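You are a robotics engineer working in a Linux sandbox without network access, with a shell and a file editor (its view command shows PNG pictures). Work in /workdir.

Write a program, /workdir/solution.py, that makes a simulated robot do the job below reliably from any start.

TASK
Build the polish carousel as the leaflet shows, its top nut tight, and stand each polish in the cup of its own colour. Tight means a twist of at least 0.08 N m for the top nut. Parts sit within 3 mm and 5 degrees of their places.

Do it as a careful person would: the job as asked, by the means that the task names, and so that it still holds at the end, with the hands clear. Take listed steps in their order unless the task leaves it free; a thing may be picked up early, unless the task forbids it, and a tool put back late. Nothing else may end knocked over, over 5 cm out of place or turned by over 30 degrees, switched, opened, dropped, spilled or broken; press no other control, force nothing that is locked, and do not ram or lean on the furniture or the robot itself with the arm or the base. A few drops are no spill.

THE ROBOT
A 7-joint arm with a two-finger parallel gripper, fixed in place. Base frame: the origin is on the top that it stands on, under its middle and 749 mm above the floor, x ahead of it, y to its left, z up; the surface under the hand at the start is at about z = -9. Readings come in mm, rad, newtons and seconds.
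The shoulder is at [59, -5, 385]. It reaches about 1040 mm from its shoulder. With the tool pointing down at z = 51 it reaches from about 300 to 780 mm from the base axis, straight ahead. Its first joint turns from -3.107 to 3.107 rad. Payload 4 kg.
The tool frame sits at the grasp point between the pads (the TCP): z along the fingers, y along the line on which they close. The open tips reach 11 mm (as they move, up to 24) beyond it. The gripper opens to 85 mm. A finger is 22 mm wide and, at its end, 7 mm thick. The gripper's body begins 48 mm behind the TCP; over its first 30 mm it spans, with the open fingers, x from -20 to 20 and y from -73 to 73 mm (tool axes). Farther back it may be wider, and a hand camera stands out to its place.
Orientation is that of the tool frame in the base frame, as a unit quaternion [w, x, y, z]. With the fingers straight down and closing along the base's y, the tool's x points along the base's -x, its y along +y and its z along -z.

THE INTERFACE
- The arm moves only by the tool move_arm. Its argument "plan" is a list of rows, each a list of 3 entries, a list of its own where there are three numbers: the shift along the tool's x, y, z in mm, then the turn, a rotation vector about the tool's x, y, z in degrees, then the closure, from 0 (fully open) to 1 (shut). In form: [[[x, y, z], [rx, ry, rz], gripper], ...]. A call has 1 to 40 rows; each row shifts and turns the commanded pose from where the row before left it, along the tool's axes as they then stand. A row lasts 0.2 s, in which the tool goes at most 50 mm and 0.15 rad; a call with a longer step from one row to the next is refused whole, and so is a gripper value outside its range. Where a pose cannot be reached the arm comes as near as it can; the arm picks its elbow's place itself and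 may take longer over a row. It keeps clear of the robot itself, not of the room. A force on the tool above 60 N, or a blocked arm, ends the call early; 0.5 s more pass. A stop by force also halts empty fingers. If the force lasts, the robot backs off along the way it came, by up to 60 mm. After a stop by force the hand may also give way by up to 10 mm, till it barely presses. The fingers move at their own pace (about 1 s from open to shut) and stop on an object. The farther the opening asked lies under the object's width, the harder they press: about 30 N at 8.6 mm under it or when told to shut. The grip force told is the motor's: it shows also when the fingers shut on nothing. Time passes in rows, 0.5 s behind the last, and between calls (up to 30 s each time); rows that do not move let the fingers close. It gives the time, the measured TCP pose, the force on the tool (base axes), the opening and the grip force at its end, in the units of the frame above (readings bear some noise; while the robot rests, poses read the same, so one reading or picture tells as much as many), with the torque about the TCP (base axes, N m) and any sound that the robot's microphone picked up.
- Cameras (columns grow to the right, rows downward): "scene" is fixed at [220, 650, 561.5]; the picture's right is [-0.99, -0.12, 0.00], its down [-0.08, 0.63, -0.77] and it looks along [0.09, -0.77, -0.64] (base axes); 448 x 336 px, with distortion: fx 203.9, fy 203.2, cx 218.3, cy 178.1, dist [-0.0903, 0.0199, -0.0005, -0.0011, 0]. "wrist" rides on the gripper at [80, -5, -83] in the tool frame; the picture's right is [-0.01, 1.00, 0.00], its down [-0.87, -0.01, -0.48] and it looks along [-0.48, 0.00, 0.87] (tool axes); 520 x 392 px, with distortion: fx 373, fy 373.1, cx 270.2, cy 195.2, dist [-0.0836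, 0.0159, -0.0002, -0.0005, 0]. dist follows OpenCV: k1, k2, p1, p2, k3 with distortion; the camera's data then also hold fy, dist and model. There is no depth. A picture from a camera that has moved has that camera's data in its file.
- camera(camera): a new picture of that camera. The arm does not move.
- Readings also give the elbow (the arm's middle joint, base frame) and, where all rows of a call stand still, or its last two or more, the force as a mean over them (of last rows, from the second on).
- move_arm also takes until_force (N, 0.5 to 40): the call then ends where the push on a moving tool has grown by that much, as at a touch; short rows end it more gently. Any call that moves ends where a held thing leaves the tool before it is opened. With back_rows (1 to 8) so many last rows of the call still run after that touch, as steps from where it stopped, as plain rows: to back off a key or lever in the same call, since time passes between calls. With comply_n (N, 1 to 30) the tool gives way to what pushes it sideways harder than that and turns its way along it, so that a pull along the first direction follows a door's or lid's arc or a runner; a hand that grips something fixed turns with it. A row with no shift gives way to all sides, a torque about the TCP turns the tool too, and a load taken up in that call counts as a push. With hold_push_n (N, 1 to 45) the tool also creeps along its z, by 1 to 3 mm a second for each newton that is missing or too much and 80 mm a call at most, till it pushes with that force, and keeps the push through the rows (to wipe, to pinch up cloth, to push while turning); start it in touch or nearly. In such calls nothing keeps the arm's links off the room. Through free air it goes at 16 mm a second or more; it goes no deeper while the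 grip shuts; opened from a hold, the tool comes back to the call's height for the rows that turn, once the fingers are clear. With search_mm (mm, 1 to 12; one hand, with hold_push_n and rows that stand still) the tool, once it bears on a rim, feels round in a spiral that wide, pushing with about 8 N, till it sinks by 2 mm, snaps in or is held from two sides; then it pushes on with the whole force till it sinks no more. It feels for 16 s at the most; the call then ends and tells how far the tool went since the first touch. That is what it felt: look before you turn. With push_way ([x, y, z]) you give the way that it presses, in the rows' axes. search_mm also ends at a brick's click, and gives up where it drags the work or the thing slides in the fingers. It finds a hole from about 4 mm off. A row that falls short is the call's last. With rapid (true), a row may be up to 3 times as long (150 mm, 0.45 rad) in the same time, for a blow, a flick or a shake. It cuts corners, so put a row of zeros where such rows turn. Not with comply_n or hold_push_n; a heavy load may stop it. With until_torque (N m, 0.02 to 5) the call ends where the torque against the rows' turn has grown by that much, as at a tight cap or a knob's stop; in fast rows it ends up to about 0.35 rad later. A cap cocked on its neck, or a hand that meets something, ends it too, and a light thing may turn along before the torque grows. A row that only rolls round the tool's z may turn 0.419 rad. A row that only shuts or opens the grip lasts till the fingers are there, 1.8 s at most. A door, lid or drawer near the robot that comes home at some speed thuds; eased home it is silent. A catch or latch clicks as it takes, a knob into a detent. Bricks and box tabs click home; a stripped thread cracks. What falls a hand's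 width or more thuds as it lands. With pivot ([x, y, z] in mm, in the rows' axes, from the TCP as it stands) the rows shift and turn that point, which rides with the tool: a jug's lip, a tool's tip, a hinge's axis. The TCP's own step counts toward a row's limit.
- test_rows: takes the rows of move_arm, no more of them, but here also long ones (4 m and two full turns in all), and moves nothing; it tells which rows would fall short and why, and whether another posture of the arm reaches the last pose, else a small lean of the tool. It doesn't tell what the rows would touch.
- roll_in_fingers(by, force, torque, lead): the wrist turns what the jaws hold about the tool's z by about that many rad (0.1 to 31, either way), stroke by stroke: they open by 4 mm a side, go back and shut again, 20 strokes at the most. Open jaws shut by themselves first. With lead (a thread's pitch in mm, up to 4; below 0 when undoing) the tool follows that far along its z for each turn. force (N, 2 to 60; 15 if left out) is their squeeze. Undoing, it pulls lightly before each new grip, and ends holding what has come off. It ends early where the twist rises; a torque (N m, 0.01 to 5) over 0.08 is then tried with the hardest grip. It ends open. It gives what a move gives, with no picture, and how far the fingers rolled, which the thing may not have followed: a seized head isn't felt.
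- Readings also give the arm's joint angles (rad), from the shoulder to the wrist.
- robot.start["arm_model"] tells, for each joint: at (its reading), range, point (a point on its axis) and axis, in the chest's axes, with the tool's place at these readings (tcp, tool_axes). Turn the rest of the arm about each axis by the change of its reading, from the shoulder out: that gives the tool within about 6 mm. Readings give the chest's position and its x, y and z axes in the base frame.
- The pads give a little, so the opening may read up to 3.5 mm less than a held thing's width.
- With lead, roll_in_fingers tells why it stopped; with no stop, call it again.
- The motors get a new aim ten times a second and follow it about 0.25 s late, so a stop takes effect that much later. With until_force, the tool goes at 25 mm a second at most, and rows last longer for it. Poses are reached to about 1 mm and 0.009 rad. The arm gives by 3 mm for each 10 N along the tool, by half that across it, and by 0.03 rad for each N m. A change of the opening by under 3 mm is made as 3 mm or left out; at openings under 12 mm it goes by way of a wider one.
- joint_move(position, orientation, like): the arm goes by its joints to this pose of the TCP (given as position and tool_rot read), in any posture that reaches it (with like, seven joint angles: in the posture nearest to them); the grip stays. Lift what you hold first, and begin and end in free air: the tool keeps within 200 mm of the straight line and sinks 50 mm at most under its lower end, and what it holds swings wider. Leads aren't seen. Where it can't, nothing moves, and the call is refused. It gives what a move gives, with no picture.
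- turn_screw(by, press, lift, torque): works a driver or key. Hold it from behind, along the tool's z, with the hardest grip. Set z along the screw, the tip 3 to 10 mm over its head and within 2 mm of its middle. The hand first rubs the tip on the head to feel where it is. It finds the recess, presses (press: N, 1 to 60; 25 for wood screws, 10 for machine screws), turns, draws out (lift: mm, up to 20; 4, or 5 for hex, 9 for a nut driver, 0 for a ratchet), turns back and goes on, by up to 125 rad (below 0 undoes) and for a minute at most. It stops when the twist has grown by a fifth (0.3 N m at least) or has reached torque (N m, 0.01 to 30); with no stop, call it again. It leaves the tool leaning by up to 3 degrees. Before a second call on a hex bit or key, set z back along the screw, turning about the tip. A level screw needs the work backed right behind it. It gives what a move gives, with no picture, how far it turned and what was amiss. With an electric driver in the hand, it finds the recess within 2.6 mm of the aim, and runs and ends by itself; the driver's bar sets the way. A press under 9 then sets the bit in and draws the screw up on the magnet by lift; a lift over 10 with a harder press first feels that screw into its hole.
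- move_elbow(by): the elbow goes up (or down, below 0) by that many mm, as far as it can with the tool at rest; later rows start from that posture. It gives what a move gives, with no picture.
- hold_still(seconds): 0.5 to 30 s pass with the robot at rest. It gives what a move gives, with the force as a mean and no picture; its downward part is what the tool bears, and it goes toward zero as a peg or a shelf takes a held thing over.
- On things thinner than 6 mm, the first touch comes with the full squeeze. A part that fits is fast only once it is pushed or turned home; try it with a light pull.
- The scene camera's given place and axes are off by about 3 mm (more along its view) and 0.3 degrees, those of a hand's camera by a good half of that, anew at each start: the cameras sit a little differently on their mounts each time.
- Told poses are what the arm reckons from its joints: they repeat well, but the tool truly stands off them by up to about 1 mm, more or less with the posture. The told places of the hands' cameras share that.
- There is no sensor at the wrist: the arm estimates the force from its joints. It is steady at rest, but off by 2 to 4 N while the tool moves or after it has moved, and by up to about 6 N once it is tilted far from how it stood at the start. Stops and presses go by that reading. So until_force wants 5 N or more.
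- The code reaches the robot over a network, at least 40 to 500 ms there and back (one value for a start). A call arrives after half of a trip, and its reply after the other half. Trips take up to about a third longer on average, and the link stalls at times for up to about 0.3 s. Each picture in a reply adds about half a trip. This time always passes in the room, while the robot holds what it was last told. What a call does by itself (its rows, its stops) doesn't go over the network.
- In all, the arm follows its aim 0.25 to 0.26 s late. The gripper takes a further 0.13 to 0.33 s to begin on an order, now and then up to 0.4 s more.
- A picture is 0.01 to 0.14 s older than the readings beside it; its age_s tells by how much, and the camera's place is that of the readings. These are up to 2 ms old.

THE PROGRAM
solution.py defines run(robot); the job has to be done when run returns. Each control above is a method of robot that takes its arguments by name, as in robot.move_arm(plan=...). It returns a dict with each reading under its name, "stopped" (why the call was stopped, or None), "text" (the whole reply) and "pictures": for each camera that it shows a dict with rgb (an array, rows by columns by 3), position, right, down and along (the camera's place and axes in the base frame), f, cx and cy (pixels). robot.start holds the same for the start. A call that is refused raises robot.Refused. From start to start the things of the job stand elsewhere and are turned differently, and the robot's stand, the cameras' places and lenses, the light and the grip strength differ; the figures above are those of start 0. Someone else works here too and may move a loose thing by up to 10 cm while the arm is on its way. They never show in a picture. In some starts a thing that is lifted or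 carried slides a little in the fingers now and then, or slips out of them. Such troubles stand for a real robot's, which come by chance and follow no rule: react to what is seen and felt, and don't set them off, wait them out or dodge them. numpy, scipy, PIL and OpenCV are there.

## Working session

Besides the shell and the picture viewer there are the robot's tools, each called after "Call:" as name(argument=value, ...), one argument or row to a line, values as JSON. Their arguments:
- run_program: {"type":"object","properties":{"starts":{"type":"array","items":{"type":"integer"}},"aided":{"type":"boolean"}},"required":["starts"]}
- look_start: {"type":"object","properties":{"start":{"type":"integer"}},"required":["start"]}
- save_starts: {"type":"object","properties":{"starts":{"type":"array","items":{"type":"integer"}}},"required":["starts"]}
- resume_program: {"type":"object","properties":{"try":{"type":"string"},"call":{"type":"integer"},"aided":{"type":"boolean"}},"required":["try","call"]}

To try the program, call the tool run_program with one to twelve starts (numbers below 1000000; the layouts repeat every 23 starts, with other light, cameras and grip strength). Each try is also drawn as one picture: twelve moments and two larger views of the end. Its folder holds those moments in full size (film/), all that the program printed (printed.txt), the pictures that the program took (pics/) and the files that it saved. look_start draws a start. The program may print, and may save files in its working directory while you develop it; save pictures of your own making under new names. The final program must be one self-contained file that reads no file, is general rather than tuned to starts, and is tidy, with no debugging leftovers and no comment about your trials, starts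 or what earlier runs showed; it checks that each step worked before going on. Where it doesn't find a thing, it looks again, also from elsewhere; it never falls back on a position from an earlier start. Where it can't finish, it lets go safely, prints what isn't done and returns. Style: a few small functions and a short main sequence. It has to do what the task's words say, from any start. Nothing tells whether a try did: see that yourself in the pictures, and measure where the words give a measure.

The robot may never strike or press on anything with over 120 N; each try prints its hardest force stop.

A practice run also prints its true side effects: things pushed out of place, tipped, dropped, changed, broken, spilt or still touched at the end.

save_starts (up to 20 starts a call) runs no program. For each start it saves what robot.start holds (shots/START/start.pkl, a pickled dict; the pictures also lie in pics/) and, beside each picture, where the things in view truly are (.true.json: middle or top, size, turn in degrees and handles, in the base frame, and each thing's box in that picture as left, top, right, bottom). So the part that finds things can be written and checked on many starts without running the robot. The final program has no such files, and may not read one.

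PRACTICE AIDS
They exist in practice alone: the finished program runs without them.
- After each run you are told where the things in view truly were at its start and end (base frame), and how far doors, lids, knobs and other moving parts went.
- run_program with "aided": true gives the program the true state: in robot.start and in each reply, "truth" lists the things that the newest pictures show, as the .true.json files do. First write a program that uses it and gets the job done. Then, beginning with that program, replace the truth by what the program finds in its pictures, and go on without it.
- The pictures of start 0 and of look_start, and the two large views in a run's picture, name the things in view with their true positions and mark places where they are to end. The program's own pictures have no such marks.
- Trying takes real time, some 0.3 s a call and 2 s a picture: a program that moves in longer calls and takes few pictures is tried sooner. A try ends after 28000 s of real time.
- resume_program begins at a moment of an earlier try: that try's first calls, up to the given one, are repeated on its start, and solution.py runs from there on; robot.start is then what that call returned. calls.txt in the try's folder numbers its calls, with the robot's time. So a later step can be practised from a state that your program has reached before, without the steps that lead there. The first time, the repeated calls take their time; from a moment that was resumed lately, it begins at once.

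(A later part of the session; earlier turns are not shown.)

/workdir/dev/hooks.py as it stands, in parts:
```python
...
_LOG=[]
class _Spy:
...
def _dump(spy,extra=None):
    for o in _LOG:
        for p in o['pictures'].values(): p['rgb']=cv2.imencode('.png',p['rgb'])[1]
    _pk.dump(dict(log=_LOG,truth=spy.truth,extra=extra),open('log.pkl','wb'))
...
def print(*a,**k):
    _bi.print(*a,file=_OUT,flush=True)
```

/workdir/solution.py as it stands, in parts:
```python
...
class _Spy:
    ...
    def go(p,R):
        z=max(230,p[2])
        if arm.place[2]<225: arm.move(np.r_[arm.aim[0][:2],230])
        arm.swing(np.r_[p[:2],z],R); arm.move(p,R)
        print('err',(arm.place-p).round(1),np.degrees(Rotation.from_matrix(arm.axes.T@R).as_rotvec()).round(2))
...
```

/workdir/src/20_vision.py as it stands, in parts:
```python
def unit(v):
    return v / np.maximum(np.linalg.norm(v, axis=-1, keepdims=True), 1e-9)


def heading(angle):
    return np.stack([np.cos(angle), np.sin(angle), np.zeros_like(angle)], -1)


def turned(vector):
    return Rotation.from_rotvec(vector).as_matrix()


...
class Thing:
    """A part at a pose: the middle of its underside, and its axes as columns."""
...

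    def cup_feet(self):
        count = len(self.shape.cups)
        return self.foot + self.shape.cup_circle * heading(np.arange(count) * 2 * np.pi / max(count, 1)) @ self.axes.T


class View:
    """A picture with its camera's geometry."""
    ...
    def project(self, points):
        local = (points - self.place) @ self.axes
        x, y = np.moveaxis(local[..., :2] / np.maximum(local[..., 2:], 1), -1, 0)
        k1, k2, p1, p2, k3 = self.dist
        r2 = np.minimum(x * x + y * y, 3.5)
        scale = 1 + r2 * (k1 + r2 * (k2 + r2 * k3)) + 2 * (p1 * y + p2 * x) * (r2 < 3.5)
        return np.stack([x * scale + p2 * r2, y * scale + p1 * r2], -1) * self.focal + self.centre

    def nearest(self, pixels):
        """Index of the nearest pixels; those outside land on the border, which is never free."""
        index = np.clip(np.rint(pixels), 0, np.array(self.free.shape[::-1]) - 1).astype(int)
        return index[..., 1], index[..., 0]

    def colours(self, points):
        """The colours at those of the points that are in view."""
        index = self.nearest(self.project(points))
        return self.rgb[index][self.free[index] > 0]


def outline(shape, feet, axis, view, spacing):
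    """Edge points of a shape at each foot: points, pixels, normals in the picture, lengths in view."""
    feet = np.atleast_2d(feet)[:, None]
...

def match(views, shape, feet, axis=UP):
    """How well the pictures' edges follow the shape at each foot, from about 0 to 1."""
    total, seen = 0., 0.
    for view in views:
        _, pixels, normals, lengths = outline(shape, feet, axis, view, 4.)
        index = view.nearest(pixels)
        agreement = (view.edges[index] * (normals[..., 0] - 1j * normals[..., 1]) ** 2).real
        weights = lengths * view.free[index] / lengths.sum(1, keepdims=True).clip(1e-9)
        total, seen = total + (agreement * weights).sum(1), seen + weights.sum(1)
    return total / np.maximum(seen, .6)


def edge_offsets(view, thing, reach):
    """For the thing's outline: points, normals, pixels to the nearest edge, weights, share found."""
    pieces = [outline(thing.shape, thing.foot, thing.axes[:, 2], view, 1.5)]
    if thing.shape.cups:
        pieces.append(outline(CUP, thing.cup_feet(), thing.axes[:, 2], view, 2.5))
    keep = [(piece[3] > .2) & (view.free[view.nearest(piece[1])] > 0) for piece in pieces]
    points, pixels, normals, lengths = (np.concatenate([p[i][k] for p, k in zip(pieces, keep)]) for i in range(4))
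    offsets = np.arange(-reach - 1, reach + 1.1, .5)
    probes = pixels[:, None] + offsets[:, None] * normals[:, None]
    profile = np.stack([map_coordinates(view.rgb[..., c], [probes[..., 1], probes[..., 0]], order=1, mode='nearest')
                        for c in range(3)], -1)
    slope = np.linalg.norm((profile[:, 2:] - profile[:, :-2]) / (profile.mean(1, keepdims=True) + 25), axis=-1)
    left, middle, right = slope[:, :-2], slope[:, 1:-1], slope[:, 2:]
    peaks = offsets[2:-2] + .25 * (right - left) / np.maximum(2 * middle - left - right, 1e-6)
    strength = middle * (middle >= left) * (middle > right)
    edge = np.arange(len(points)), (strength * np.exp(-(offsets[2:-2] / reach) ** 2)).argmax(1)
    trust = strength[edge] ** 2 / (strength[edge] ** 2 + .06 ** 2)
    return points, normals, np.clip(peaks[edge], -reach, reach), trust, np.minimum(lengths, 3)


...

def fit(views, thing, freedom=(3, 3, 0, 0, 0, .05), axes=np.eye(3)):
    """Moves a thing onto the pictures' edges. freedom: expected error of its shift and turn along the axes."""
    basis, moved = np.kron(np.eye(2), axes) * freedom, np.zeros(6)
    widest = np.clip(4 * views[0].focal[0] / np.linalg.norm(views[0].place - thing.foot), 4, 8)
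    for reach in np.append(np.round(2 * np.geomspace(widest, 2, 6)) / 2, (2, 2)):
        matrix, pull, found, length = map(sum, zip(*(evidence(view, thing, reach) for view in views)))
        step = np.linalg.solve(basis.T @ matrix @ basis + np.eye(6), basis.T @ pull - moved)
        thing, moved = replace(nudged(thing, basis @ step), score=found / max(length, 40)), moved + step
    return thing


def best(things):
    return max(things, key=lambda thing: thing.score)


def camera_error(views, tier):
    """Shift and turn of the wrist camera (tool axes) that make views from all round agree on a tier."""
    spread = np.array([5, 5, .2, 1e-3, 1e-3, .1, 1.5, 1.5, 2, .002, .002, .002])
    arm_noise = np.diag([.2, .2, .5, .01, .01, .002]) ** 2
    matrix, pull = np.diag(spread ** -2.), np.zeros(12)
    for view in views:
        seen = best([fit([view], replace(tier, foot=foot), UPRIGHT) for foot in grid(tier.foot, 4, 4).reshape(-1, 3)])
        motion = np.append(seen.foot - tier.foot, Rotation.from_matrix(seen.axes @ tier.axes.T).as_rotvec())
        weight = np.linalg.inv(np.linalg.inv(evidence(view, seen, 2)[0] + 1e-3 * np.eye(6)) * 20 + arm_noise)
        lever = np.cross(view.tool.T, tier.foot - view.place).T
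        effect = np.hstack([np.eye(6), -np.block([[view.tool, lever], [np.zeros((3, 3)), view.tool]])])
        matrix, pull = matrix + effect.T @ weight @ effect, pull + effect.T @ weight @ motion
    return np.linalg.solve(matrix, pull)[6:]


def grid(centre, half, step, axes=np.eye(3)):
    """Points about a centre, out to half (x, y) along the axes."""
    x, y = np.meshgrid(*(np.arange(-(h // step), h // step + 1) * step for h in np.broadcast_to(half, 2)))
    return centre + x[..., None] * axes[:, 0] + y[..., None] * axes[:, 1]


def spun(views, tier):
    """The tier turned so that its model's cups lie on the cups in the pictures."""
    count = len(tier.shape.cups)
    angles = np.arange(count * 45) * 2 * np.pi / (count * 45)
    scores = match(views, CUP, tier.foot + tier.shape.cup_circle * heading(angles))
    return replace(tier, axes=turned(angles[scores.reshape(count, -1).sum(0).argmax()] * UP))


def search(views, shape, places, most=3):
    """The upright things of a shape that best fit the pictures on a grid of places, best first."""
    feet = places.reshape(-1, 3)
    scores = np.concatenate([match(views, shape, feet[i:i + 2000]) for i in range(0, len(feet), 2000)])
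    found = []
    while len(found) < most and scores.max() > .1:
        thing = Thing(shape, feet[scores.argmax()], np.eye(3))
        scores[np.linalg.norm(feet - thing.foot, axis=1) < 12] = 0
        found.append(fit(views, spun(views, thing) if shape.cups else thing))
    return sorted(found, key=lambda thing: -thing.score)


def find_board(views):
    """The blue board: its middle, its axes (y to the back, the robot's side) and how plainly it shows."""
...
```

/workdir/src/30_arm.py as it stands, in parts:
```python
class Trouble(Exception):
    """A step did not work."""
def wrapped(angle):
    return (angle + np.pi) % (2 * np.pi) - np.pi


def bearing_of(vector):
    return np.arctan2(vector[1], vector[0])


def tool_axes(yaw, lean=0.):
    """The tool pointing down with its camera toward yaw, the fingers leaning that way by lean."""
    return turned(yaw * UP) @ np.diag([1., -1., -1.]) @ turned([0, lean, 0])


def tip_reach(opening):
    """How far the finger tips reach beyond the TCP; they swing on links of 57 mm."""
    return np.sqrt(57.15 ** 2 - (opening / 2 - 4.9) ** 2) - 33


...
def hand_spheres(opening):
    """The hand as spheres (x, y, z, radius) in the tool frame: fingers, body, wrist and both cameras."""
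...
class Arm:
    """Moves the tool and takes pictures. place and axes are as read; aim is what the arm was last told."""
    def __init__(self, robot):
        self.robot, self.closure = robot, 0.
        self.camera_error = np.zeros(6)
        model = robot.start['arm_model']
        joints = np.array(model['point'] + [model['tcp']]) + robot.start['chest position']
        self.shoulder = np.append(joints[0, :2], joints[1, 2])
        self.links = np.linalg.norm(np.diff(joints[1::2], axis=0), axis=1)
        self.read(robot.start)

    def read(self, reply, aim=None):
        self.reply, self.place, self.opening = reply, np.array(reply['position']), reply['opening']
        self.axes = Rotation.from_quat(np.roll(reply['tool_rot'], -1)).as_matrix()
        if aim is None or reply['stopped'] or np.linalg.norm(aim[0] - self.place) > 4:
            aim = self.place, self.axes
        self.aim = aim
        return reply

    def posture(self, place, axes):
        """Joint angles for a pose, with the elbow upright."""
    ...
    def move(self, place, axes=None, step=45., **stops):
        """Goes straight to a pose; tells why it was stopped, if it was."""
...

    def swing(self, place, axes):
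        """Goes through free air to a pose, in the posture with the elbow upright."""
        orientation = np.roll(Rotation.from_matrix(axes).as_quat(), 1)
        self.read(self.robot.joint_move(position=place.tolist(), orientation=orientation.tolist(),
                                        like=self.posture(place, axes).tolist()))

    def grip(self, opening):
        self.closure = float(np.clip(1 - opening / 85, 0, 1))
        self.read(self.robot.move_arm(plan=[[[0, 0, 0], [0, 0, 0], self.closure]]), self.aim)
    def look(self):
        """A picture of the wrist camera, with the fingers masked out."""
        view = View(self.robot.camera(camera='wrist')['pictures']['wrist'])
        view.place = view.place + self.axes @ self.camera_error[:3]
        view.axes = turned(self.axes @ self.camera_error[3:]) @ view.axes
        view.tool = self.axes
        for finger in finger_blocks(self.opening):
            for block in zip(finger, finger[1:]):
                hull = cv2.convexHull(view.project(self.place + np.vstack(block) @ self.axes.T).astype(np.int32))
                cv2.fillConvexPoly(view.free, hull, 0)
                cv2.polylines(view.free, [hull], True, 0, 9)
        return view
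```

View /workdir/tmp/a.png

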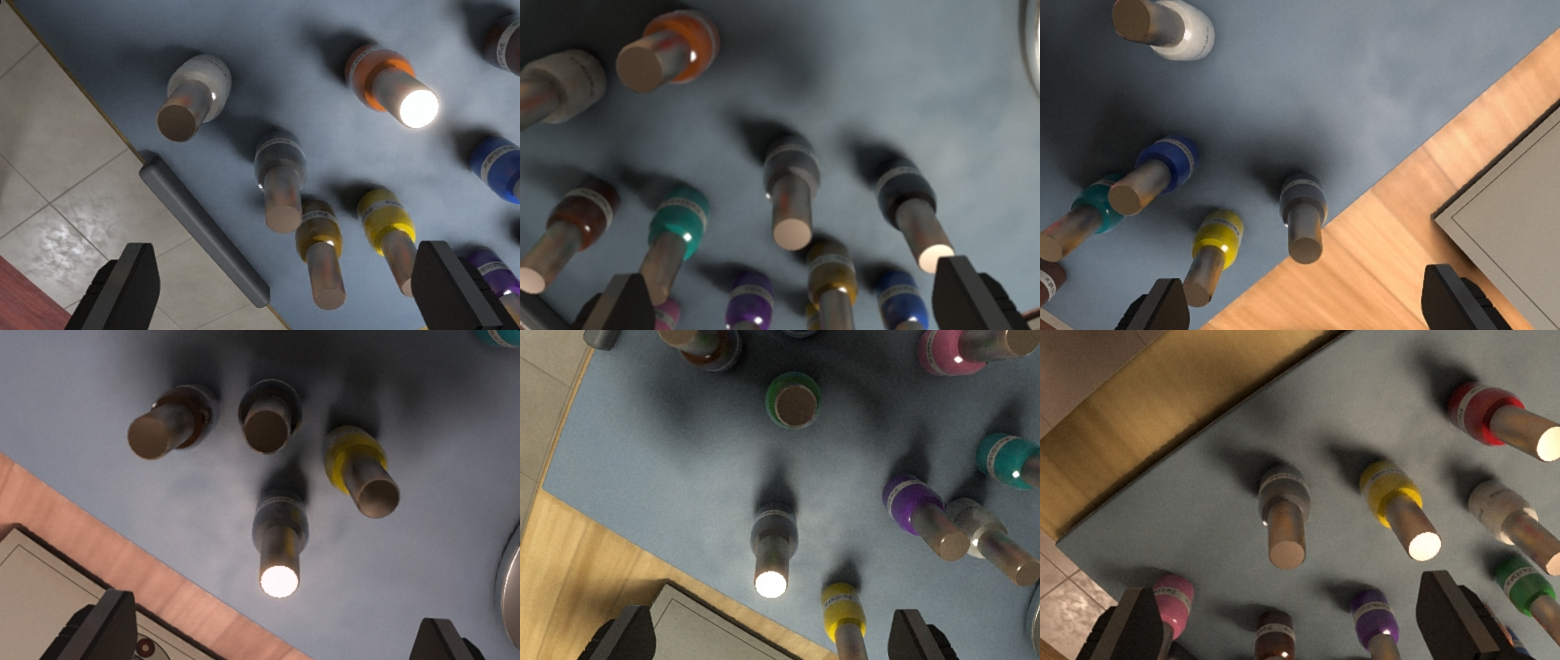

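```bash
cd /workdir && cat > src/10_head.py <<'E'
"""Builds the polish carousel and stands each polish in the cup of its colour (mm, rad, N)."""
from dataclasses import dataclass, replace

import cv2
import numpy as np
from scipy.ndimage import map_coordinates
from scipy.optimize import linear_sum_assignment
from scipy.spatial.transform import Rotation

UP = np.array([0., 0., 1.])
ALL, NEAR, FAR = 0, 1, -1
STANDING, UPRIGHT, GRIPPED = (3, 3, 0, 0, 0, .05), (3, 3, 3, 0, 0, .05), (1, .3, 1, .003, .02, .003)
YAWS = np.radians(np.arange(0, 360, 5))


@dataclass(frozen=True)
class Shape:
    """A round part.

    bulk: (radius, top) of the cylinders that hold it; rims: (radius, height, side that shows);
    walls: (r0, h0, r1, h1); grip: its width, and the height of the finger tips, where it is taken;
    leans: of the hand that takes it, in degrees, the best first; cups: their colours, counter-clockwise.
    """
    name: str
    bulk: tuple
    rims: tuple
    walls: tuple = ()
    grip: tuple = ()
    leans: tuple = (0, 10, 20, 30)
    cups: tuple = ()
    cup_circle: float = 0.

    @property
    def radius(self):
        return self.bulk[0][0]

    @property
    def height(self):
        return self.bulk[-1][1]


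HUB = ((14.6, 25.5, ALL), (5.5, 24.4, ALL))
CUP = Shape('cup', ((16.7, 15),), ((16.7, 14.6, FAR), (16.6, 4.3, NEAR), (13.6, 13, NEAR), (13.7, 4.3, FAR)))
FOOT = Shape('foot', ((70, 14), (5, 124)), ((69.7, 9.2, ALL), (3.1, 124, ALL)), ((4.8, 20, 4.8, 110),))
BEARING = Shape('bearing', ((21, 9),), ((20.9, 8.2, FAR), (20.6, 0, NEAR), (5.6, 7.5, NEAR)),
                grip=(42, 1.5), leans=(29,))
LARGE = Shape('large tier', ((96, 15), (15, 26)), ((96, 3.6, ALL),) + HUB, grip=(30, 8), leans=(27,),
              cups=('red', 'pink', 'purple', 'blue', 'teal', 'green', 'yellow', 'orange'), cup_circle=77)
SLEEVE = Shape('sleeve', ((12, 34),), ((11.7, 34, ALL), (11.9, .3, NEAR), (6, 33.5, ALL)), ((11.9, 0, 11.9, 34),),
               grip=(24, 12))
SMALL = Shape('small tier', ((58, 15), (15, 26)), ((58, 3.6, ALL),) + HUB, grip=(30, 16.5),
              cups=('white', 'gold', 'brown', 'black', 'grey'), cup_circle=40)
NUT = Shape('top nut', ((13.5, 22),), ((12, 22, ALL), (13.3, 0, NEAR)), ((13.3, 0, 13.3, 20),),
            grip=(27, 4), leans=(0,))
BOTTLE = Shape('polish', ((13, 8), (13, 35), (8.2, 52), (8, 71)), ((6.8, 71, ALL), (12.7, 1, NEAR), (12.7, 30, FAR)),
               ((12.85, 2, 12.85, 29), (8.1, 38, 7.4, 70)), grip=(16, 43), leans=(0, 10, -10, 20, 30, 40))
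STACK = (BEARING, LARGE, SLEEVE, SMALL, NUT)
POLISHES = SMALL.cups + LARGE.cups
PAINT = dict(red=(90, 40, 42), pink=(115, 72, 85), purple=(58, 44, 74), blue=(44, 55, 88), teal=(36, 74, 74),
             green=(48, 82, 52), yellow=(108, 94, 36), orange=(108, 70, 44), white=(112, 110, 106),
             gold=(74, 62, 38), brown=(58, 45, 42), black=(39, 39, 40), grey=(64, 64, 63))
BOARD_HALF = np.array([388., 158.])
E
python - <<'E'
s=open('/workdir/src/20_vision.py').read()
s=s.replace("freedom=(3, 3, 0, 0, 0, .05)","freedom=STANDING")
s=s.replace('''def best(things):
    return max(things, key=lambda thing: thing.score)
''','''def refit(views, thing, freedom=STANDING):
    """The best of the fits that begin round about a thing's place."""
    feet = grid(thing.foot, 4, 4).reshape(-1, 3)
    return max((fit(views, replace(thing, foot=foot), freedom) for foot in feet), key=lambda seen: seen.score)
''')
s=s.replace("best([fit([view], replace(tier, foot=foot), UPRIGHT) for foot in grid(tier.foot, 4, 4).reshape(-1, 3)])","refit([view], tier, UPRIGHT)")
s=s.replace('''        return self.foot + self.shape.cup_circle * heading(np.arange(count) * 2 * np.pi / max(count, 1)) @ self.axes.T
''','''        return self.ring(self.shape.cup_circle, 0, count)
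''').replace('''    def cup_feet(self):
        count = len(self.shape.cups)
        return self.ring(self.shape.cup_circle, 0, count)
''','''    def ring(self, radius, height, count=24):
        angles = np.linspace(0, 2 * np.pi, count, endpoint=False)
        return self.foot + (radius * heading(angles) + height * UP) @ self.axes.T

    def cup_feet(self):
        return self.ring(self.shape.cup_circle, 0, len(self.shape.cups))

    def out_of(self, place, axes):
        """The thing in the base frame, if it is given in the frame of a tool at that pose."""
        return replace(self, foot=place + axes @ self.foot, axes=axes @ self.axes)

    def into(self, place, axes):
        return self.out_of(-place @ axes, axes.T)
''')
s=s.replace('''        return self.rgb[index][self.free[index] > 0]
''','''        return self.rgb[index][self.free[index] > 0]

    def hull(self, points):
        return cv2.convexHull(np.rint(self.project(np.vstack(points))).astype(np.int32))
''')
a=s.index("def match(");b=s.index("def edge_offsets")
s=s[:a]+'''def match(views, shape, feet, axis=UP):
    """How well the pictures' edges follow the shape at each foot, from about 0 to 1."""
    total, seen = np.zeros((2, len(feet)))
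    for view in views:
        near = (abs(view.project(feet) - view.centre) < view.centre + 20).all(1)
        _, pixels, normals, lengths = outline(shape, feet[near], axis, view, 4.)
        index = view.nearest(pixels)
        agreement = (view.edges[index] * (normals[..., 0] - 1j * normals[..., 1]) ** 2).real
        weights = lengths * view.free[index] / lengths.sum(1, keepdims=True).clip(1e-9)
        total[near] += (agreement * weights).sum(1)
        seen[near] += weights.sum(1)
    return total / np.maximum(seen, .6)


'''+s[b:]
a=s.index("def spun(");b=s.index("def search(")
s=s[:a]+'''def colour_gaps(seen, names, brightness):
    """How far each colour seen is from each paint; brightness counts by that share."""
    gaps = np.log(np.array(seen) + 5)[:, None] - np.log(np.array([PAINT[name] for name in names]) + 5)
    gaps -= np.nanmean(gaps, (0, 1))
    return np.nan_to_num(np.linalg.norm(gaps - (1 - brightness) * gaps.mean(-1, keepdims=True), axis=-1) ** 2)


def spun(views, tier):
    """The tier turned so that its model's cups lie on the cups of their colours in the pictures."""
    count = len(tier.shape.cups)
    angles = np.arange(count * 45) * 2 * np.pi / (count * 45)
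    scores = match(views, CUP, tier.foot + tier.shape.cup_circle * heading(angles))
    angles = angles[scores.reshape(count, -1).sum(0).argmax()::45]
    colours = []
    for foot in tier.foot + tier.shape.cup_circle * heading(angles):
        pixels = np.vstack([view.colours(Thing(CUP, foot, np.eye(3)).ring(15.2, 10)) for view in views])
        colours.append(np.percentile(pixels, 35, 0) if len(pixels) > 8 else np.full(3, np.nan))
    gaps = colour_gaps(colours, tier.shape.cups, .4)
    return replace(tier, axes=turned(angles[np.argmin([np.roll(gaps, -i, 0).trace() for i in range(count)])] * UP))


def polish_colour(views, bottle, bottles):
    """The colour of a bottle's shoulder, where no cap hides it."""
    pixels = []
    for view in views:
        mask = cv2.fillConvexPoly(np.zeros_like(view.free), view.hull([bottle.ring(11.5, 23), bottle.ring(11.5, 30)]), 1)
        for other in bottles:
            cv2.fillConvexPoly(mask, view.hull([other.ring(9, 37), other.ring(9, 71)]), 0)
        pixels.append(view.rgb[mask & view.free > 0])
    return np.median(np.vstack(pixels), 0)


'''+s[b:]
open('/workdir/src/20_vision.py','w').write(s)
s=open('/workdir/src/30_arm.py').read()
s=s.replace("hull = cv2.convexHull(view.project(self.place + np.vstack(block) @ self.axes.T).astype(np.int32))","hull = view.hull(self.place + np.array(block) @ self.axes.T)")
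open('/workdir/src/30_arm.py','w').write(s)
E
cat > src/40_bench.py <<'E'


class Bench:
    """The board with what is known to be on it, and the arm's ways among those things."""

    def __init__(self, arm, middle, axes):
        self.arm, self.middle, self.axes = arm, middle, axes
        self.front = bearing_of(-axes[:, 1])
        self.loose, self.built, self.held = {}, {}, None

    def cylinders(self, skip=()):
        """Radius and middle of the top of upright cylinders that hold the things."""
        return [(radius, thing.foot + top * thing.axes[:, 2] + radius * np.linalg.norm(thing.axes[:2, 2]) * UP)
                for name, thing in {**self.loose, **self.built}.items() if name not in skip
                for radius, top in thing.shape.bulk]

    def effort(self, place, axes, spheres, cylinders):
        """How awkward and how tight a pose is: 10 or more will not do."""
        strain = self.arm.strain(place, axes) + self.arm.strain(self.above(place), axes)
        if strain >= 10:
            return strain
        centres = place + spheres[:, :3] @ axes.T
        _, back, height = ((centres - self.middle) @ self.axes).T
        gaps = [np.maximum((195 + .58 * height - back) * .86, height - 270)]
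        gaps += [np.maximum(np.hypot(*(centres - top).T[:2]) - radius, centres[:, 2] - top[2])
                 for radius, top in cylinders]
        gap = (np.min(gaps, 0) - spheres[:, 3]).min()
        return strain + 10 * (max(12 - gap, 0) / 12) ** 2

    def efforts(self, poses, opening, skip=()):
        spheres, cylinders = hand_spheres(opening), self.cylinders(skip)
        return np.array([self.effort(*pose, spheres, cylinders) for pose in poses])

    def above(self, place):
        """Over a place, at a height where the hand and what it holds clear everything."""
        highest = max([top[2] for _, top in self.cylinders()] + [self.middle[2] + FOOT.height])
        hanging = 30 if self.held is None else np.linalg.norm(self.held.foot)
        return np.append(place[:2], max(place[2], highest + hanging + 30))

    def rise(self):
        place = self.above(self.arm.aim[0])
        if place[2] > self.arm.place[2] + 5:
            self.arm.go(place)

    def travel(self, place, axes):
        self.rise()
        self.arm.swing(self.above(place), axes)
        self.arm.go(place, axes)

    def look_at(self, target, distance, yaw=None, lean=0.):
        """A picture of a place from about that distance and side."""
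        yaw = self.front if yaw is None else yaw
        changes = [(turn, tilt) for turn in wrapped(YAWS[::3]) for tilt in np.radians([-10, 0, 10, 20, 30, 40])]
        all_axes = [tool_axes(yaw + turn, tilt) for turn, tilt in changes]
        poses = [(target - axes @ (self.arm.eye + distance * self.arm.gaze), axes) for axes in all_axes]
        efforts = self.efforts(poses, self.arm.opening)
        if efforts.min() >= 10:
            raise Trouble('there is no way to look at the place')
        choice = np.argmin(efforts + 100 * (efforts >= 10) + abs(np.array(changes) - [0, lean]) @ [1, 4])
        self.travel(*poses[choice])
        return self.arm.look()

    def free_places(self, shape, places):
        """Those of the places where a shape has room beside the things that are known."""
        places = places.reshape(-1, 3)
        for radius, top in self.cylinders():
            places = places[np.hypot(*(places - top).T[:2]) > radius + shape.radius - 4]
        return places


def find_bench(arm):
    """Finds the board, and the foot on it; a touch on the post gives their height."""
    middle, axes, score = find_board([View(arm.robot.start['pictures']['scene'])])
    bench = Bench(arm, middle, axes)
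    arm.go(np.append(arm.place[:2], 330))
    arm.go(middle + 330 * UP)
    view = bench.look_at(middle, 340)
    foot = refit([view], search([view], FOOT, grid(middle + 7 * UP, 130, 2))[0], UPRIGHT).foot
    arm.grip(0)
    tip = foot + (FOOT.height + tip_reach(0)) * UP
    bench.travel(tip + 12 * UP, tool_axes(bearing_of(foot - arm.shoulder)))
    if not arm.move(tip - 10 * UP, step=.8, until_force=7):
        raise Trouble('the post is not where it seemed')
    height = arm.place[2] - tip_reach(0) - FOOT.height
    bench.rise()
    arm.grip(85)
    bench.middle = np.append(middle[:2], height)
    bench.built[FOOT.name] = Thing(FOOT, np.append(foot[:2], height), np.eye(3))
    return bench


def calibrate(bench):
    """Learns how the wrist camera truly sits, from views all round the large tier."""
    side = bench.middle - 240 * bench.axes[:, 0]
    views = [bench.look_at(side, 400)]
    tier = search(views, LARGE, grid(side, 160, 2.5))[0]
    bench.loose[LARGE.name] = tier
    outward = bearing_of(tier.foot - bench.arm.shoulder)
    for turn, distance, lean in ((-2, 230, 0), (0, 230, .45), (2, 230, 0)):
        views.append(bench.look_at(tier.foot, distance, outward + turn, lean))
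    bench.arm.camera_error = camera_error(views, tier)


def survey(bench):
    """Finds all things that are not built in yet."""
    spots = ((-290, -20), (-150, -20), (0, 0), (180, -70), (180, 50), (300, 50), (300, -70))
    views = [bench.look_at(bench.middle + bench.axes @ [x, y, 0], 350) for x, y in spots]
    bench.built[FOOT.name] = refit(views, bench.built[FOOT.name])
    places = grid(bench.middle, BOARD_HALF, 2.5, bench.axes)
    bench.loose = {}
    for shape in (LARGE, SMALL, BEARING, SLEEVE, NUT):
        if shape.name not in bench.built:
            bench.loose[shape.name] = search(views, shape, bench.free_places(shape, places))[0]
    names = [name for name in POLISHES if name not in bench.built]
    bottles = []
    for bottle in search(views, BOTTLE, bench.free_places(BOTTLE, places), 2 * len(names) + 4):
        if len(bottles) < len(names) and all(np.linalg.norm(bottle.foot - other.foot) > 23 for other in bottles):
            bottles.append(bottle)
    gaps = colour_gaps([polish_colour(views, bottle, bottles) for bottle in bottles], names, .5)
    bench.loose.update((names[j], bottles[i]) for i, j in zip(*linear_sum_assignment(gaps)))
E
python - <<'E'
s=open('/workdir/src/30_arm.py').read()
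s=s.replace('''        self.read(robot.start)
''','''        self.read(robot.start)
        camera = View(robot.start['pictures']['wrist'])
        self.eye, self.gaze = (camera.place - self.place) @ self.axes, unit(camera.axes @ [0, -.1, 1]) @ self.axes
''')
s=s.replace('''    def swing(''','''    def go(self, place, axes=None, **options):
        """Goes straight to a pose through what should be free air."""
        if self.move(place, axes, **options):
            raise Trouble(f'the arm stopped on its way: {self.reply["stopped"]}')

    def swing(''')
s=s.replace('''                                        like=self.posture(place, axes).tolist()))
''','''                                        like=self.posture(place, axes).tolist()))
        if self.reply['stopped']:
            raise Trouble(f'the arm stopped on its way: {self.reply["stopped"]}')
''')
open('/workdir/src/30_arm.py','w').write(s)
E
cat > dev/t_survey.py <<'E'
def run(robot):
    spy=_Spy(robot); arm=Arm(spy); ex={}
    try:
        t=_tm.process_time()
        bench=find_bench(arm); calibrate(bench); ex.update(err=arm.camera_error,mid=bench.middle,B=bench.axes); survey(bench)
        ex['things']={n:(t.foot,t.axes,t.score) for n,t in {**bench.loose,**bench.built}.items()}
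        al={'bearing':'bronze bearing','sleeve':'spacer sleeve'}
        E={n:np.linalg.norm(t.foot[:2]-spy.truth[k]['centre'][:2]) for n,t in bench.loose.items() for k in [al.get(n,n+' display polish' if n in PAINT else n)] if k in spy.truth}
        _bi.print('cpu',round(_tm.process_time()-t),'bad',{n:round(e) for n,e in E.items() if e>2},'med',np.median(list(E.values())).round(1),'min score',min((round(t.score,2),n) for n,t in bench.loose.items()),[round(np.degrees(wrapped(bearing_of(bench.loose[s.name].axes[:,0])-bench.front))) for s in (LARGE,SMALL)])
    finally: _dump(spy,ex)
E
cat src/*.py dev/hooks.py dev/t_survey.py > solution.py; python -c "exec(open('solution.py').read())"; rm -f trace.txt
```

```text
(no output)
```

Call:
run_program(
  starts=[101,102,103,104],
  aided=true,
)

```text
start 101: the program ran to its end; ended at 96 s after 47 calls; force stops 0; side effects: none; picture: runs/008_start101/film.png
truly, at the start (base frame, mm): bronze bearing middle [595.0, -162.0, 9.0], turned -73.0 degrees; spacer sleeve middle [569.0, -97.0, 21.0], turned 162.0 degrees; red display polish middle [462.0, 360.0, 40.0], turned -172.0 degrees; orange display polish middle [601.0, 358.0, 40.0], turned -12.0 degrees; yellow display polish middle [525.0, 373.0, 40.0], turned 64.0 degrees; green display polish middle [639.0, 311.0, 40.0], turned -131.0 degrees; teal display polish middle [685.0, 372.0, 40.0], turned 28.0 degrees; blue display polish middle [502.0, 419.0, 40.0], turned -74.0 degrees; purple display polish middle [549.0, 436.0, 40.0], turned 44.0 degrees; pink display polish middle [631.0, 474.0, 40.0], turned -20.0 degrees; large tier middle [433.0, -78.0, 17.0], turned 104.0 degrees; white display polish middle [623.0, 408.0, 40.0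], turned 56.0 degrees; grey display polish middle [547.0, 318.0, 40.0], turned -22.0 degrees; black display polish middle [688.0, 473.0, 40.0], turned 106.0 degrees; brown display polish middle [580.0, 510.0, 40.0], turned 99.0 degrees; gold display polish middle [671.0, 423.0, 40.0], turned -60.0 degrees
truly, at the end (base frame, mm): bronze bearing middle [595.0, -162.0, 9.0], turned -73.0 degrees; spacer sleeve middle [569.0, -97.0, 21.0], turned 162.0 degrees; red display polish middle [462.0, 360.0, 40.0], turned -172.0 degrees; orange display polish middle [601.0, 358.0, 40.0], turned -12.0 degrees; yellow display polish middle [525.0, 373.0, 40.0], turned 64.0 degrees; green display polish middle [639.0, 311.0, 40.0], turned -131.0 degrees; teal display polish middle [685.0, 372.0, 40.0], turned 28.0 degrees; blue display polish middle [502.0, 419.0, 40.0], turned -74.0 degrees; purple display polish middle [549.0, 436.0, 40.0], turned 44.0 degrees; pink display polish middle [631.0, 474.0, 40.0], turned -20.0 degrees; large tier middle [433.0, -78.0, 17.0], turned 104.0 degrees; white display polish middle [623.0, 408.0, 40.0], turned 56.0 degrees; grey display polish middle [547.0, 318.0, 40.0], turned -22.0 degrees; black display polish middle [688.0, 473.0, 40.0], turned 106.0 degrees; brown display polish middle [580.0, 510.0, 40.0], turned 99.0 degrees; gold display polish middle [671.0, 423.0, 40.0], turned -60.0 degrees
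cpu 16 bad {} med 0.7 min score (np.float64(0.45), 'black') [24, 24]

start 102: the simulator could not run this start; take another

start 103: the program ran to its end; ended at 81 s after 48 calls; force stops 0; side effects: none; picture: runs/008_start103/film.png
truly, at the start (base frame, mm): bronze bearing middle [584.0, 28.0, 14.0], turned -126.0 degrees; spacer sleeve middle [610.0, 66.0, 27.0], turned 75.0 degrees; red display polish middle [308.0, 473.0, 45.0], turned -124.0 degrees; orange display polish middle [456.0, 498.0, 45.0], turned -131.0 degrees; yellow display polish middle [380.0, 523.0, 45.0], turned -23.0 degrees; green display polish middle [515.0, 506.0, 45.0], turned 113.0 degrees; teal display polish middle [320.0, 555.0, 45.0], turned -92.0 degrees; blue display polish middle [373.0, 481.0, 45.0], turned -3.0 degrees; purple display polish middle [445.0, 647.0, 45.0], turned -107.0 degrees; pink display polish middle [461.0, 561.0, 45.0], turned 111.0 degrees; large tier middle [433.0, 65.0, 23.0], turned 123.0 degrees; white display polish middle [501.0, 657.0, 45.0], turned 114.0 degrees; grey display polish middle [505.0, 566.0, 45.0], turned 87.0 degrees; black display polish middle [519.0, 611.0, 45.0], turned 1.0 degrees; brown display polish middle [343.0, 642.0, 45.0], turned 70.0 degrees; gold display polish middle [345.0, 596.0, 45.0], turned -9.0 degrees
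truly, at the end (base frame, mm): bronze bearing middle [584.0, 28.0, 14.0], turned -126.0 degrees; spacer sleeve middle [610.0, 66.0, 27.0], turned 75.0 degrees; red display polish middle [308.0, 473.0, 45.0], turned -124.0 degrees; orange display polish middle [456.0, 498.0, 45.0], turned -131.0 degrees; yellow display polish middle [380.0, 523.0, 45.0], turned -23.0 degrees; green display polish middle [515.0, 506.0, 45.0], turned 113.0 degrees; teal display polish middle [320.0, 555.0, 45.0], turned -92.0 degrees; blue display polish middle [373.0, 481.0, 45.0], turned -3.0 degrees; purple display polish middle [445.0, 647.0, 45.0], turned -107.0 degrees; pink display polish middle [461.0, 561.0, 45.0], turned 111.0 degrees; large tier middle [433.0, 65.0, 23.0], turned 123.0 degrees; white display polish middle [501.0, 657.0, 45.0], turned 114.0 degrees; grey display polish middle [505.0, 566.0, 45.0], turned 87.0 degrees; black display polish middle [519.0, 611.0, 45.0], turned 1.0 degrees; brown display polish middle [343.0, 642.0, 45.0], turned 70.0 degrees; gold display polish middle [345.0, 596.0, 45.0], turned -9.0 degrees
cpu 16 bad {'bearing': 3, 'sleeve': 2, 'black': 2, 'green': 2, 'grey': 2} med 1.7 min score (np.float64(0.44), 'grey') [25, 25]

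start 104: the program ran to its end; ended at 82 s after 48 calls; force stops 0; side effects: none; picture: runs/008_start104/film.png
truly, at the start (base frame, mm): bronze bearing middle [578.0, -163.0, 14.0], turned -106.0 degrees; spacer sleeve middle [612.0, -70.0, 26.0], turned 22.0 degrees; red display polish middle [640.0, 388.0, 45.0], turned 38.0 degrees; orange display polish middle [414.0, 394.0, 45.0], turned 144.0 degrees; yellow display polish middle [682.0, 441.0, 45.0], turned 72.0 degrees; green display polish middle [501.0, 341.0, 45.0], turned 114.0 degrees; teal display polish middle [519.0, 531.0, 45.0], turned 127.0 degrees; blue display polish middle [490.0, 416.0, 45.0], turned -133.0 degrees; purple display polish middle [580.0, 490.0, 45.0], turned -139.0 degrees; pink display polish middle [648.0, 343.0, 45.0], turned 70.0 degrees; large tier middle [436.0, -63.0, 22.0], turned 107.0 degrees; white display polish middle [539.0, 464.0, 45.0], turned -102.0 degrees; grey display polish middle [426.0, 449.0, 45.0], turned -6.0 degrees; black display polish middle [575.0, 384.0, 45.0], turned 157.0 degrees; brown display polish middle [670.0, 498.0, 45.0], turned -111.0 degrees; gold display polish middle [605.0, 412.0, 45.0], turned -35.0 degrees
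truly, at the end (base frame, mm): bronze bearing middle [578.0, -163.0, 14.0], turned -106.0 degrees; spacer sleeve middle [612.0, -70.0, 26.0], turned 22.0 degrees; red display polish middle [640.0, 388.0, 45.0], turned 38.0 degrees; orange display polish middle [414.0, 394.0, 45.0], turned 144.0 degrees; yellow display polish middle [682.0, 441.0, 45.0], turned 72.0 degrees; green display polish middle [501.0, 341.0, 45.0], turned 114.0 degrees; teal display polish middle [519.0, 531.0, 45.0], turned 127.0 degrees; blue display polish middle [490.0, 416.0, 45.0], turned -133.0 degrees; purple display polish middle [580.0, 490.0, 45.0], turned -139.0 degrees; pink display polish middle [648.0, 343.0, 45.0], turned 70.0 degrees; large tier middle [436.0, -63.0, 22.0], turned 107.0 degrees; white display polish middle [539.0, 464.0, 45.0], turned -102.0 degrees; grey display polish middle [426.0, 449.0, 45.0], turned -6.0 degrees; black display polish middle [575.0, 384.0, 45.0], turned 157.0 degrees; brown display polish middle [670.0, 498.0, 45.0], turned -111.0 degrees; gold display polish middle [605.0, 412.0, 45.0], turned -35.0 degrees
cpu 17 bad {} med 0.6 min score (np.float64(0.42), 'red') [24, 24]
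```

```bash
cd /workdir && cat > src/50_steps.py <<'E'


def tier_of(name):
    return SMALL if name in SMALL.cups else LARGE


def seat_of(bench, name):
    """Where the foot of a thing is to end, and the height where its way there begins."""
    if name in POLISHES:
        cup = bench.built[tier_of(name).name].cup_feet()[tier_of(name).cups.index(name)]
        return cup + PLATE * UP, cup[2] + CUP.height
    foot = bench.built[FOOT.name].foot
    below = STACK[:[shape.name for shape in STACK].index(name)]
    return foot + (FOOT.bulk[0][1] + sum(shape.height for shape in below)) * UP, foot[2] + FOOT.height


def grasp_offset(shape, lean):
    """Where a thing's foot lies in the tool frame when it is taken with that lean."""
    width, tips = shape.grip
    slant = np.sin(lean)
    crossing = np.array([-14 * slant, 0, tip_reach(width)])
    return crossing - (tips + (11 - 14 * abs(slant)) * abs(slant)) * tool_axes(0., lean)[2]


def choose_grasp(bench, name):
    """The tool's axes and the foot's place in the tool frame that suit best for both taking and placing."""
    thing, options = bench.loose[name], []
    opening = thing.shape.grip[0] + SPARE
    for rank, lean in enumerate(np.radians(thing.shape.leans)):
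        offset, all_axes = grasp_offset(thing.shape, lean), [tool_axes(yaw, lean) for yaw in YAWS]
        taking = bench.efforts([(thing.foot - axes @ offset, axes) for axes in all_axes], opening, [name])
        placing = bench.efforts([(seat_of(bench, name)[0] - axes @ offset, axes) for axes in all_axes], opening,
                                [name] if name in POLISHES else [name, *bench.built])
        if thing.shape.cups:
            placing = np.roll(placing, round((bearing_of(thing.axes[:, 0]) - bench.front) / YAWS[1]))
        else:
            placing[:] = placing.min()
        options += [(a + b + .4 * rank, axes, offset) for a, b, axes in zip(taking, placing, all_axes) if max(a, b) < 10]
    if not options:
        raise Trouble('there is no room to take it')
    return min(options, key=lambda option: option[0])[1:]


def take(bench, name):
    arm, thing = bench.arm, bench.loose[name]
    width = thing.shape.grip[0]
    axes, offset = choose_grasp(bench, name)
    arm.grip(width + SPARE)
    bench.travel(thing.foot - axes @ offset + 55 * UP, axes)
    thing = refit([arm.look()], thing)
    arm.go(thing.foot - axes @ offset + 30 * UP, axes)
    arm.go(thing.foot - axes @ offset, axes, step=5, until_force=8)
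    thing = refit([arm.look()], thing)
    arm.grip(width - 10)
    thing = refit([arm.look()], thing)
    if abs(arm.opening - width + 1.5) > 4:
        raise Trouble('the fingers did not get it')
    bench.held = thing.into(arm.place, arm.axes)
    del bench.loose[name]


def put(bench, name):
    arm, held = bench.arm, bench.held
    opening = held.shape.grip[0] + SPARE
    seat, mouth = seat_of(bench, name)
    all_axes = [turned((bench.front + yaw) * UP) @ held.axes.T for yaw in YAWS]
    efforts = bench.efforts([(seat - axes @ held.foot, axes) for axes in all_axes], opening,
                            [] if name in POLISHES else bench.built)
    axes = all_axes[0 if held.shape.cups else efforts.argmin()]
    bench.travel(np.append(seat[:2], mouth + 25) - axes @ held.foot, axes)
    view = arm.look()
    seen = fit([view], held.out_of(arm.place, arm.axes))
    fit([view], seen, GRIPPED, arm.axes)
    held = seen.into(arm.place, arm.axes)
    base = tier_of(name).name if name in POLISHES else FOOT.name
    if name in POLISHES or name == BEARING.name:
        bench.built[base] = refit([view], bench.built[base])
    seat, mouth = seat_of(bench, name)
    arm.go(np.append(seat[:2], mouth + 4) - axes @ held.foot, axes, step=8)
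    arm.move(seat - axes @ held.foot - 5 * UP, axes, step=3, until_force=8)
    now = held.out_of(arm.place, arm.axes)
    print('SEAT', name, (now.foot - seat).round(1), 'h', round(now.foot[2] - bench.middle[2], 1))
    if name == NUT.name:
        for _ in range(4):
            arm.read(arm.robot.roll_in_fingers(by=25, force=20, torque=.15, lead=1.25))
            print(arm.reply['text'].split('\n')[13:])
            arm.look()
    elif now.foot[2] - seat[2] > 6:
        raise Trouble('it did not go home')
    arm.grip(opening)
    bench.held, bench.built[name] = None, replace(now, foot=seat)
    arm.go(arm.aim[0] + 55 * UP, step=15)
    bench.built[name] = refit([arm.look()], bench.built[name], UPRIGHT)
E
cat >> src/10_head.py <<'E'
PLATE, SPARE = 4, 14
E
cat > dev/wrap.py <<'E'
import traceback as _tb
_fit,_refit=fit,refit;_IN=[0];_ST={}
_al={'bearing':'bronze bearing','sleeve':'spacer sleeve'}
def _tn(n): return _al.get(n,n+' display polish' if n in PAINT else n)
def _show(k,views,a,b,fr):
    arm=_ST['arm'];d=b.foot-a.foot
    print(f'    {k} {a.shape.name} {"G" if fr==GRIPPED else "U" if fr==UPRIGHT else "S"} s={b.score:.2f} at={b.foot.round(1).tolist()} dtool={(d@arm.axes).round(1).tolist()} rot={np.degrees(Rotation.from_matrix(b.axes@a.axes.T).as_rotvec()@arm.axes).round(1).tolist()} local={((b.foot-arm.place)@arm.axes).round(1).tolist()}')
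def _quiet(f):
    def g(*a,**k):
        _IN[0]+=1
        try: return f(*a,**k)
        finally: _IN[0]-=1
    return g
def fit(views,thing,freedom=STANDING,*a,**k):
    r=_fit(views,thing,freedom,*a,**k)
    if not _IN[0]: _show('fit',views,thing,r,freedom); _LOG[-1].setdefault('fits',[]).append((r.shape.name,r.foot,r.axes,r.score))
    return r
def refit(views,thing,freedom=STANDING,*a,**k):
    r=_quiet(_refit)(views,thing,freedom,*a,**k)
    if not _IN[0]: _show('refit',views,thing,r,freedom); _LOG[-1].setdefault('fits',[]).append((r.shape.name,r.foot,r.axes,r.score))
    return r
search=_quiet(search)
def _step(f):
    def g(bench,*a,**k):
        global _TAG
        old=globals().get('_TAG');_TAG=' '.join([f.__name__]+[x for x in a if isinstance(x,str)]);print('==',_TAG);_ST['bench']=bench
        try: return f(bench,*a,**k)
        except Trouble as e:
            print('TROUBLE',e)
            if not getattr(e,'told',0): _bi.print(f'#{_ST["spy"].n} {_TAG}: {str(e)[:90]}');e.told=1
            raise
        finally: _TAG=old
    return g
for _n in ('calibrate','survey','take','put','tighten','stand_up','inspect','set_down'):
    if _n in globals(): globals()[_n]=_step(globals()[_n])
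_Arm=Arm
def Arm(r):
    _ST['arm']=_Arm(r);return _ST['arm']
_run=run
def run(robot):
    spy=_ST['spy']=_Spy(robot)
    try: _run(spy)
    except Exception: _bi.print(_tb.format_exc()[-700:]);print(_tb.format_exc())
    finally:
        b=_ST.get('bench')
        _dump(spy,b and dict(err=b.arm.camera_error,mid=b.middle,B=b.axes,things={n:(t.foot,t.axes,t.score) for n,t in {**b.loose,**b.built}.items()}))
E
cat > src/60_main.py <<'E'


def run(robot):
    bench = find_bench(Arm(robot))
    calibrate(bench)
    survey(bench)
    for name in [shape.name for shape in STACK] + list(POLISHES):
        take(bench, name)
        put(bench, name)
    bench.rise()
E
cat > mk.sh <<'E'
cd /workdir; cat src/*.py dev/hooks.py dev/wrap.py "$@" > solution.py; (cd tmp; python -c "exec(open('../solution.py').read())")
E
sh mk.sh
```

```text
(no output)
```

Call:
run_program(
  starts=[104],
  aided=true,
)

```text
start 104: the program ran to its end; ended at 119 s after 63 calls; force stops 0; side effects: carousel bearing is still touched; picture: runs/009_start104/film.png
truly, at the start (base frame, mm): bronze bearing middle [578.0, -163.0, 14.0], turned -106.0 degrees; spacer sleeve middle [612.0, -70.0, 26.0], turned 22.0 degrees; red display polish middle [640.0, 388.0, 45.0], turned 38.0 degrees; orange display polish middle [414.0, 394.0, 45.0], turned 144.0 degrees; yellow display polish middle [682.0, 441.0, 45.0], turned 72.0 degrees; green display polish middle [501.0, 341.0, 45.0], turned 114.0 degrees; teal display polish middle [519.0, 531.0, 45.0], turned 127.0 degrees; blue display polish middle [490.0, 416.0, 45.0], turned -133.0 degrees; purple display polish middle [580.0, 490.0, 45.0], turned -139.0 degrees; pink display polish middle [648.0, 343.0, 45.0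], turned 70.0 degrees; large tier middle [436.0, -63.0, 22.0], turned 107.0 degrees; white display polish middle [539.0, 464.0, 45.0], turned -102.0 degrees; grey display polish middle [426.0, 449.0, 45.0], turned -6.0 degrees; black display polish middle [575.0, 384.0, 45.0], turned 157.0 degrees; brown display polish middle [670.0, 498.0, 45.0], turned -111.0 degrees; gold display polish middle [605.0, 412.0, 45.0], turned -35.0 degrees
truly, at the end (base frame, mm): bronze bearing middle [522.0, 193.0, 124.0], turned 1.0 degrees; red display polish middle [640.0, 388.0, 45.0], turned 38.0 degrees; orange display polish middle [414.0, 394.0, 45.0], turned 144.0 degrees; yellow display polish middle [682.0, 441.0, 45.0], turned 72.0 degrees; green display polish middle [501.0, 341.0, 45.0], turned 114.0 degrees; teal display polish middle [519.0, 531.0, 45.0], turned 127.0 degrees; blue display polish middle [490.0, 416.0, 45.0], turned -133.0 degrees; purple display polish middle [580.0, 490.0, 45.0], turned -139.0 degrees; pink display polish middle [648.0, 343.0, 45.0], turned 70.0 degrees; large tier middle [436.0, -63.0, 22.0], turned 107.0 degrees; white display polish middle [539.0, 464.0, 45.0], turned -102.0 degrees; grey display polish middle [426.0, 449.0, 45.0], turned -6.0 degrees; black display polish middle [575.0, 384.0, 45.0], turned 157.0 degrees; brown display polish middle [670.0, 498.0, 45.0], turned -111.0 degrees; gold display polish middle [605.0, 412.0, 45.0], turned -35.0 degrees; small tier middle [589.0, 26.0, 22.0], turned 107.0 degrees
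#63 put bearing: it did not go home
Traceback (most recent call last):
  File "solution.py", line 749, in run
    try: _run(spy)
         ~~~~^^^^^
  File "solution.py", line 671, in run
    put(bench, name)
    ~~~^^^^^^^^^^^^^
  File "solution.py", line 734, in g
    try: return f(bench,*a,**k)
                ~^^^^^^^^^^^^^^
  File "solution.py", line 658, in put
    raise Trouble('it did not go home')
<run_path>.Trouble: it did not go home
```

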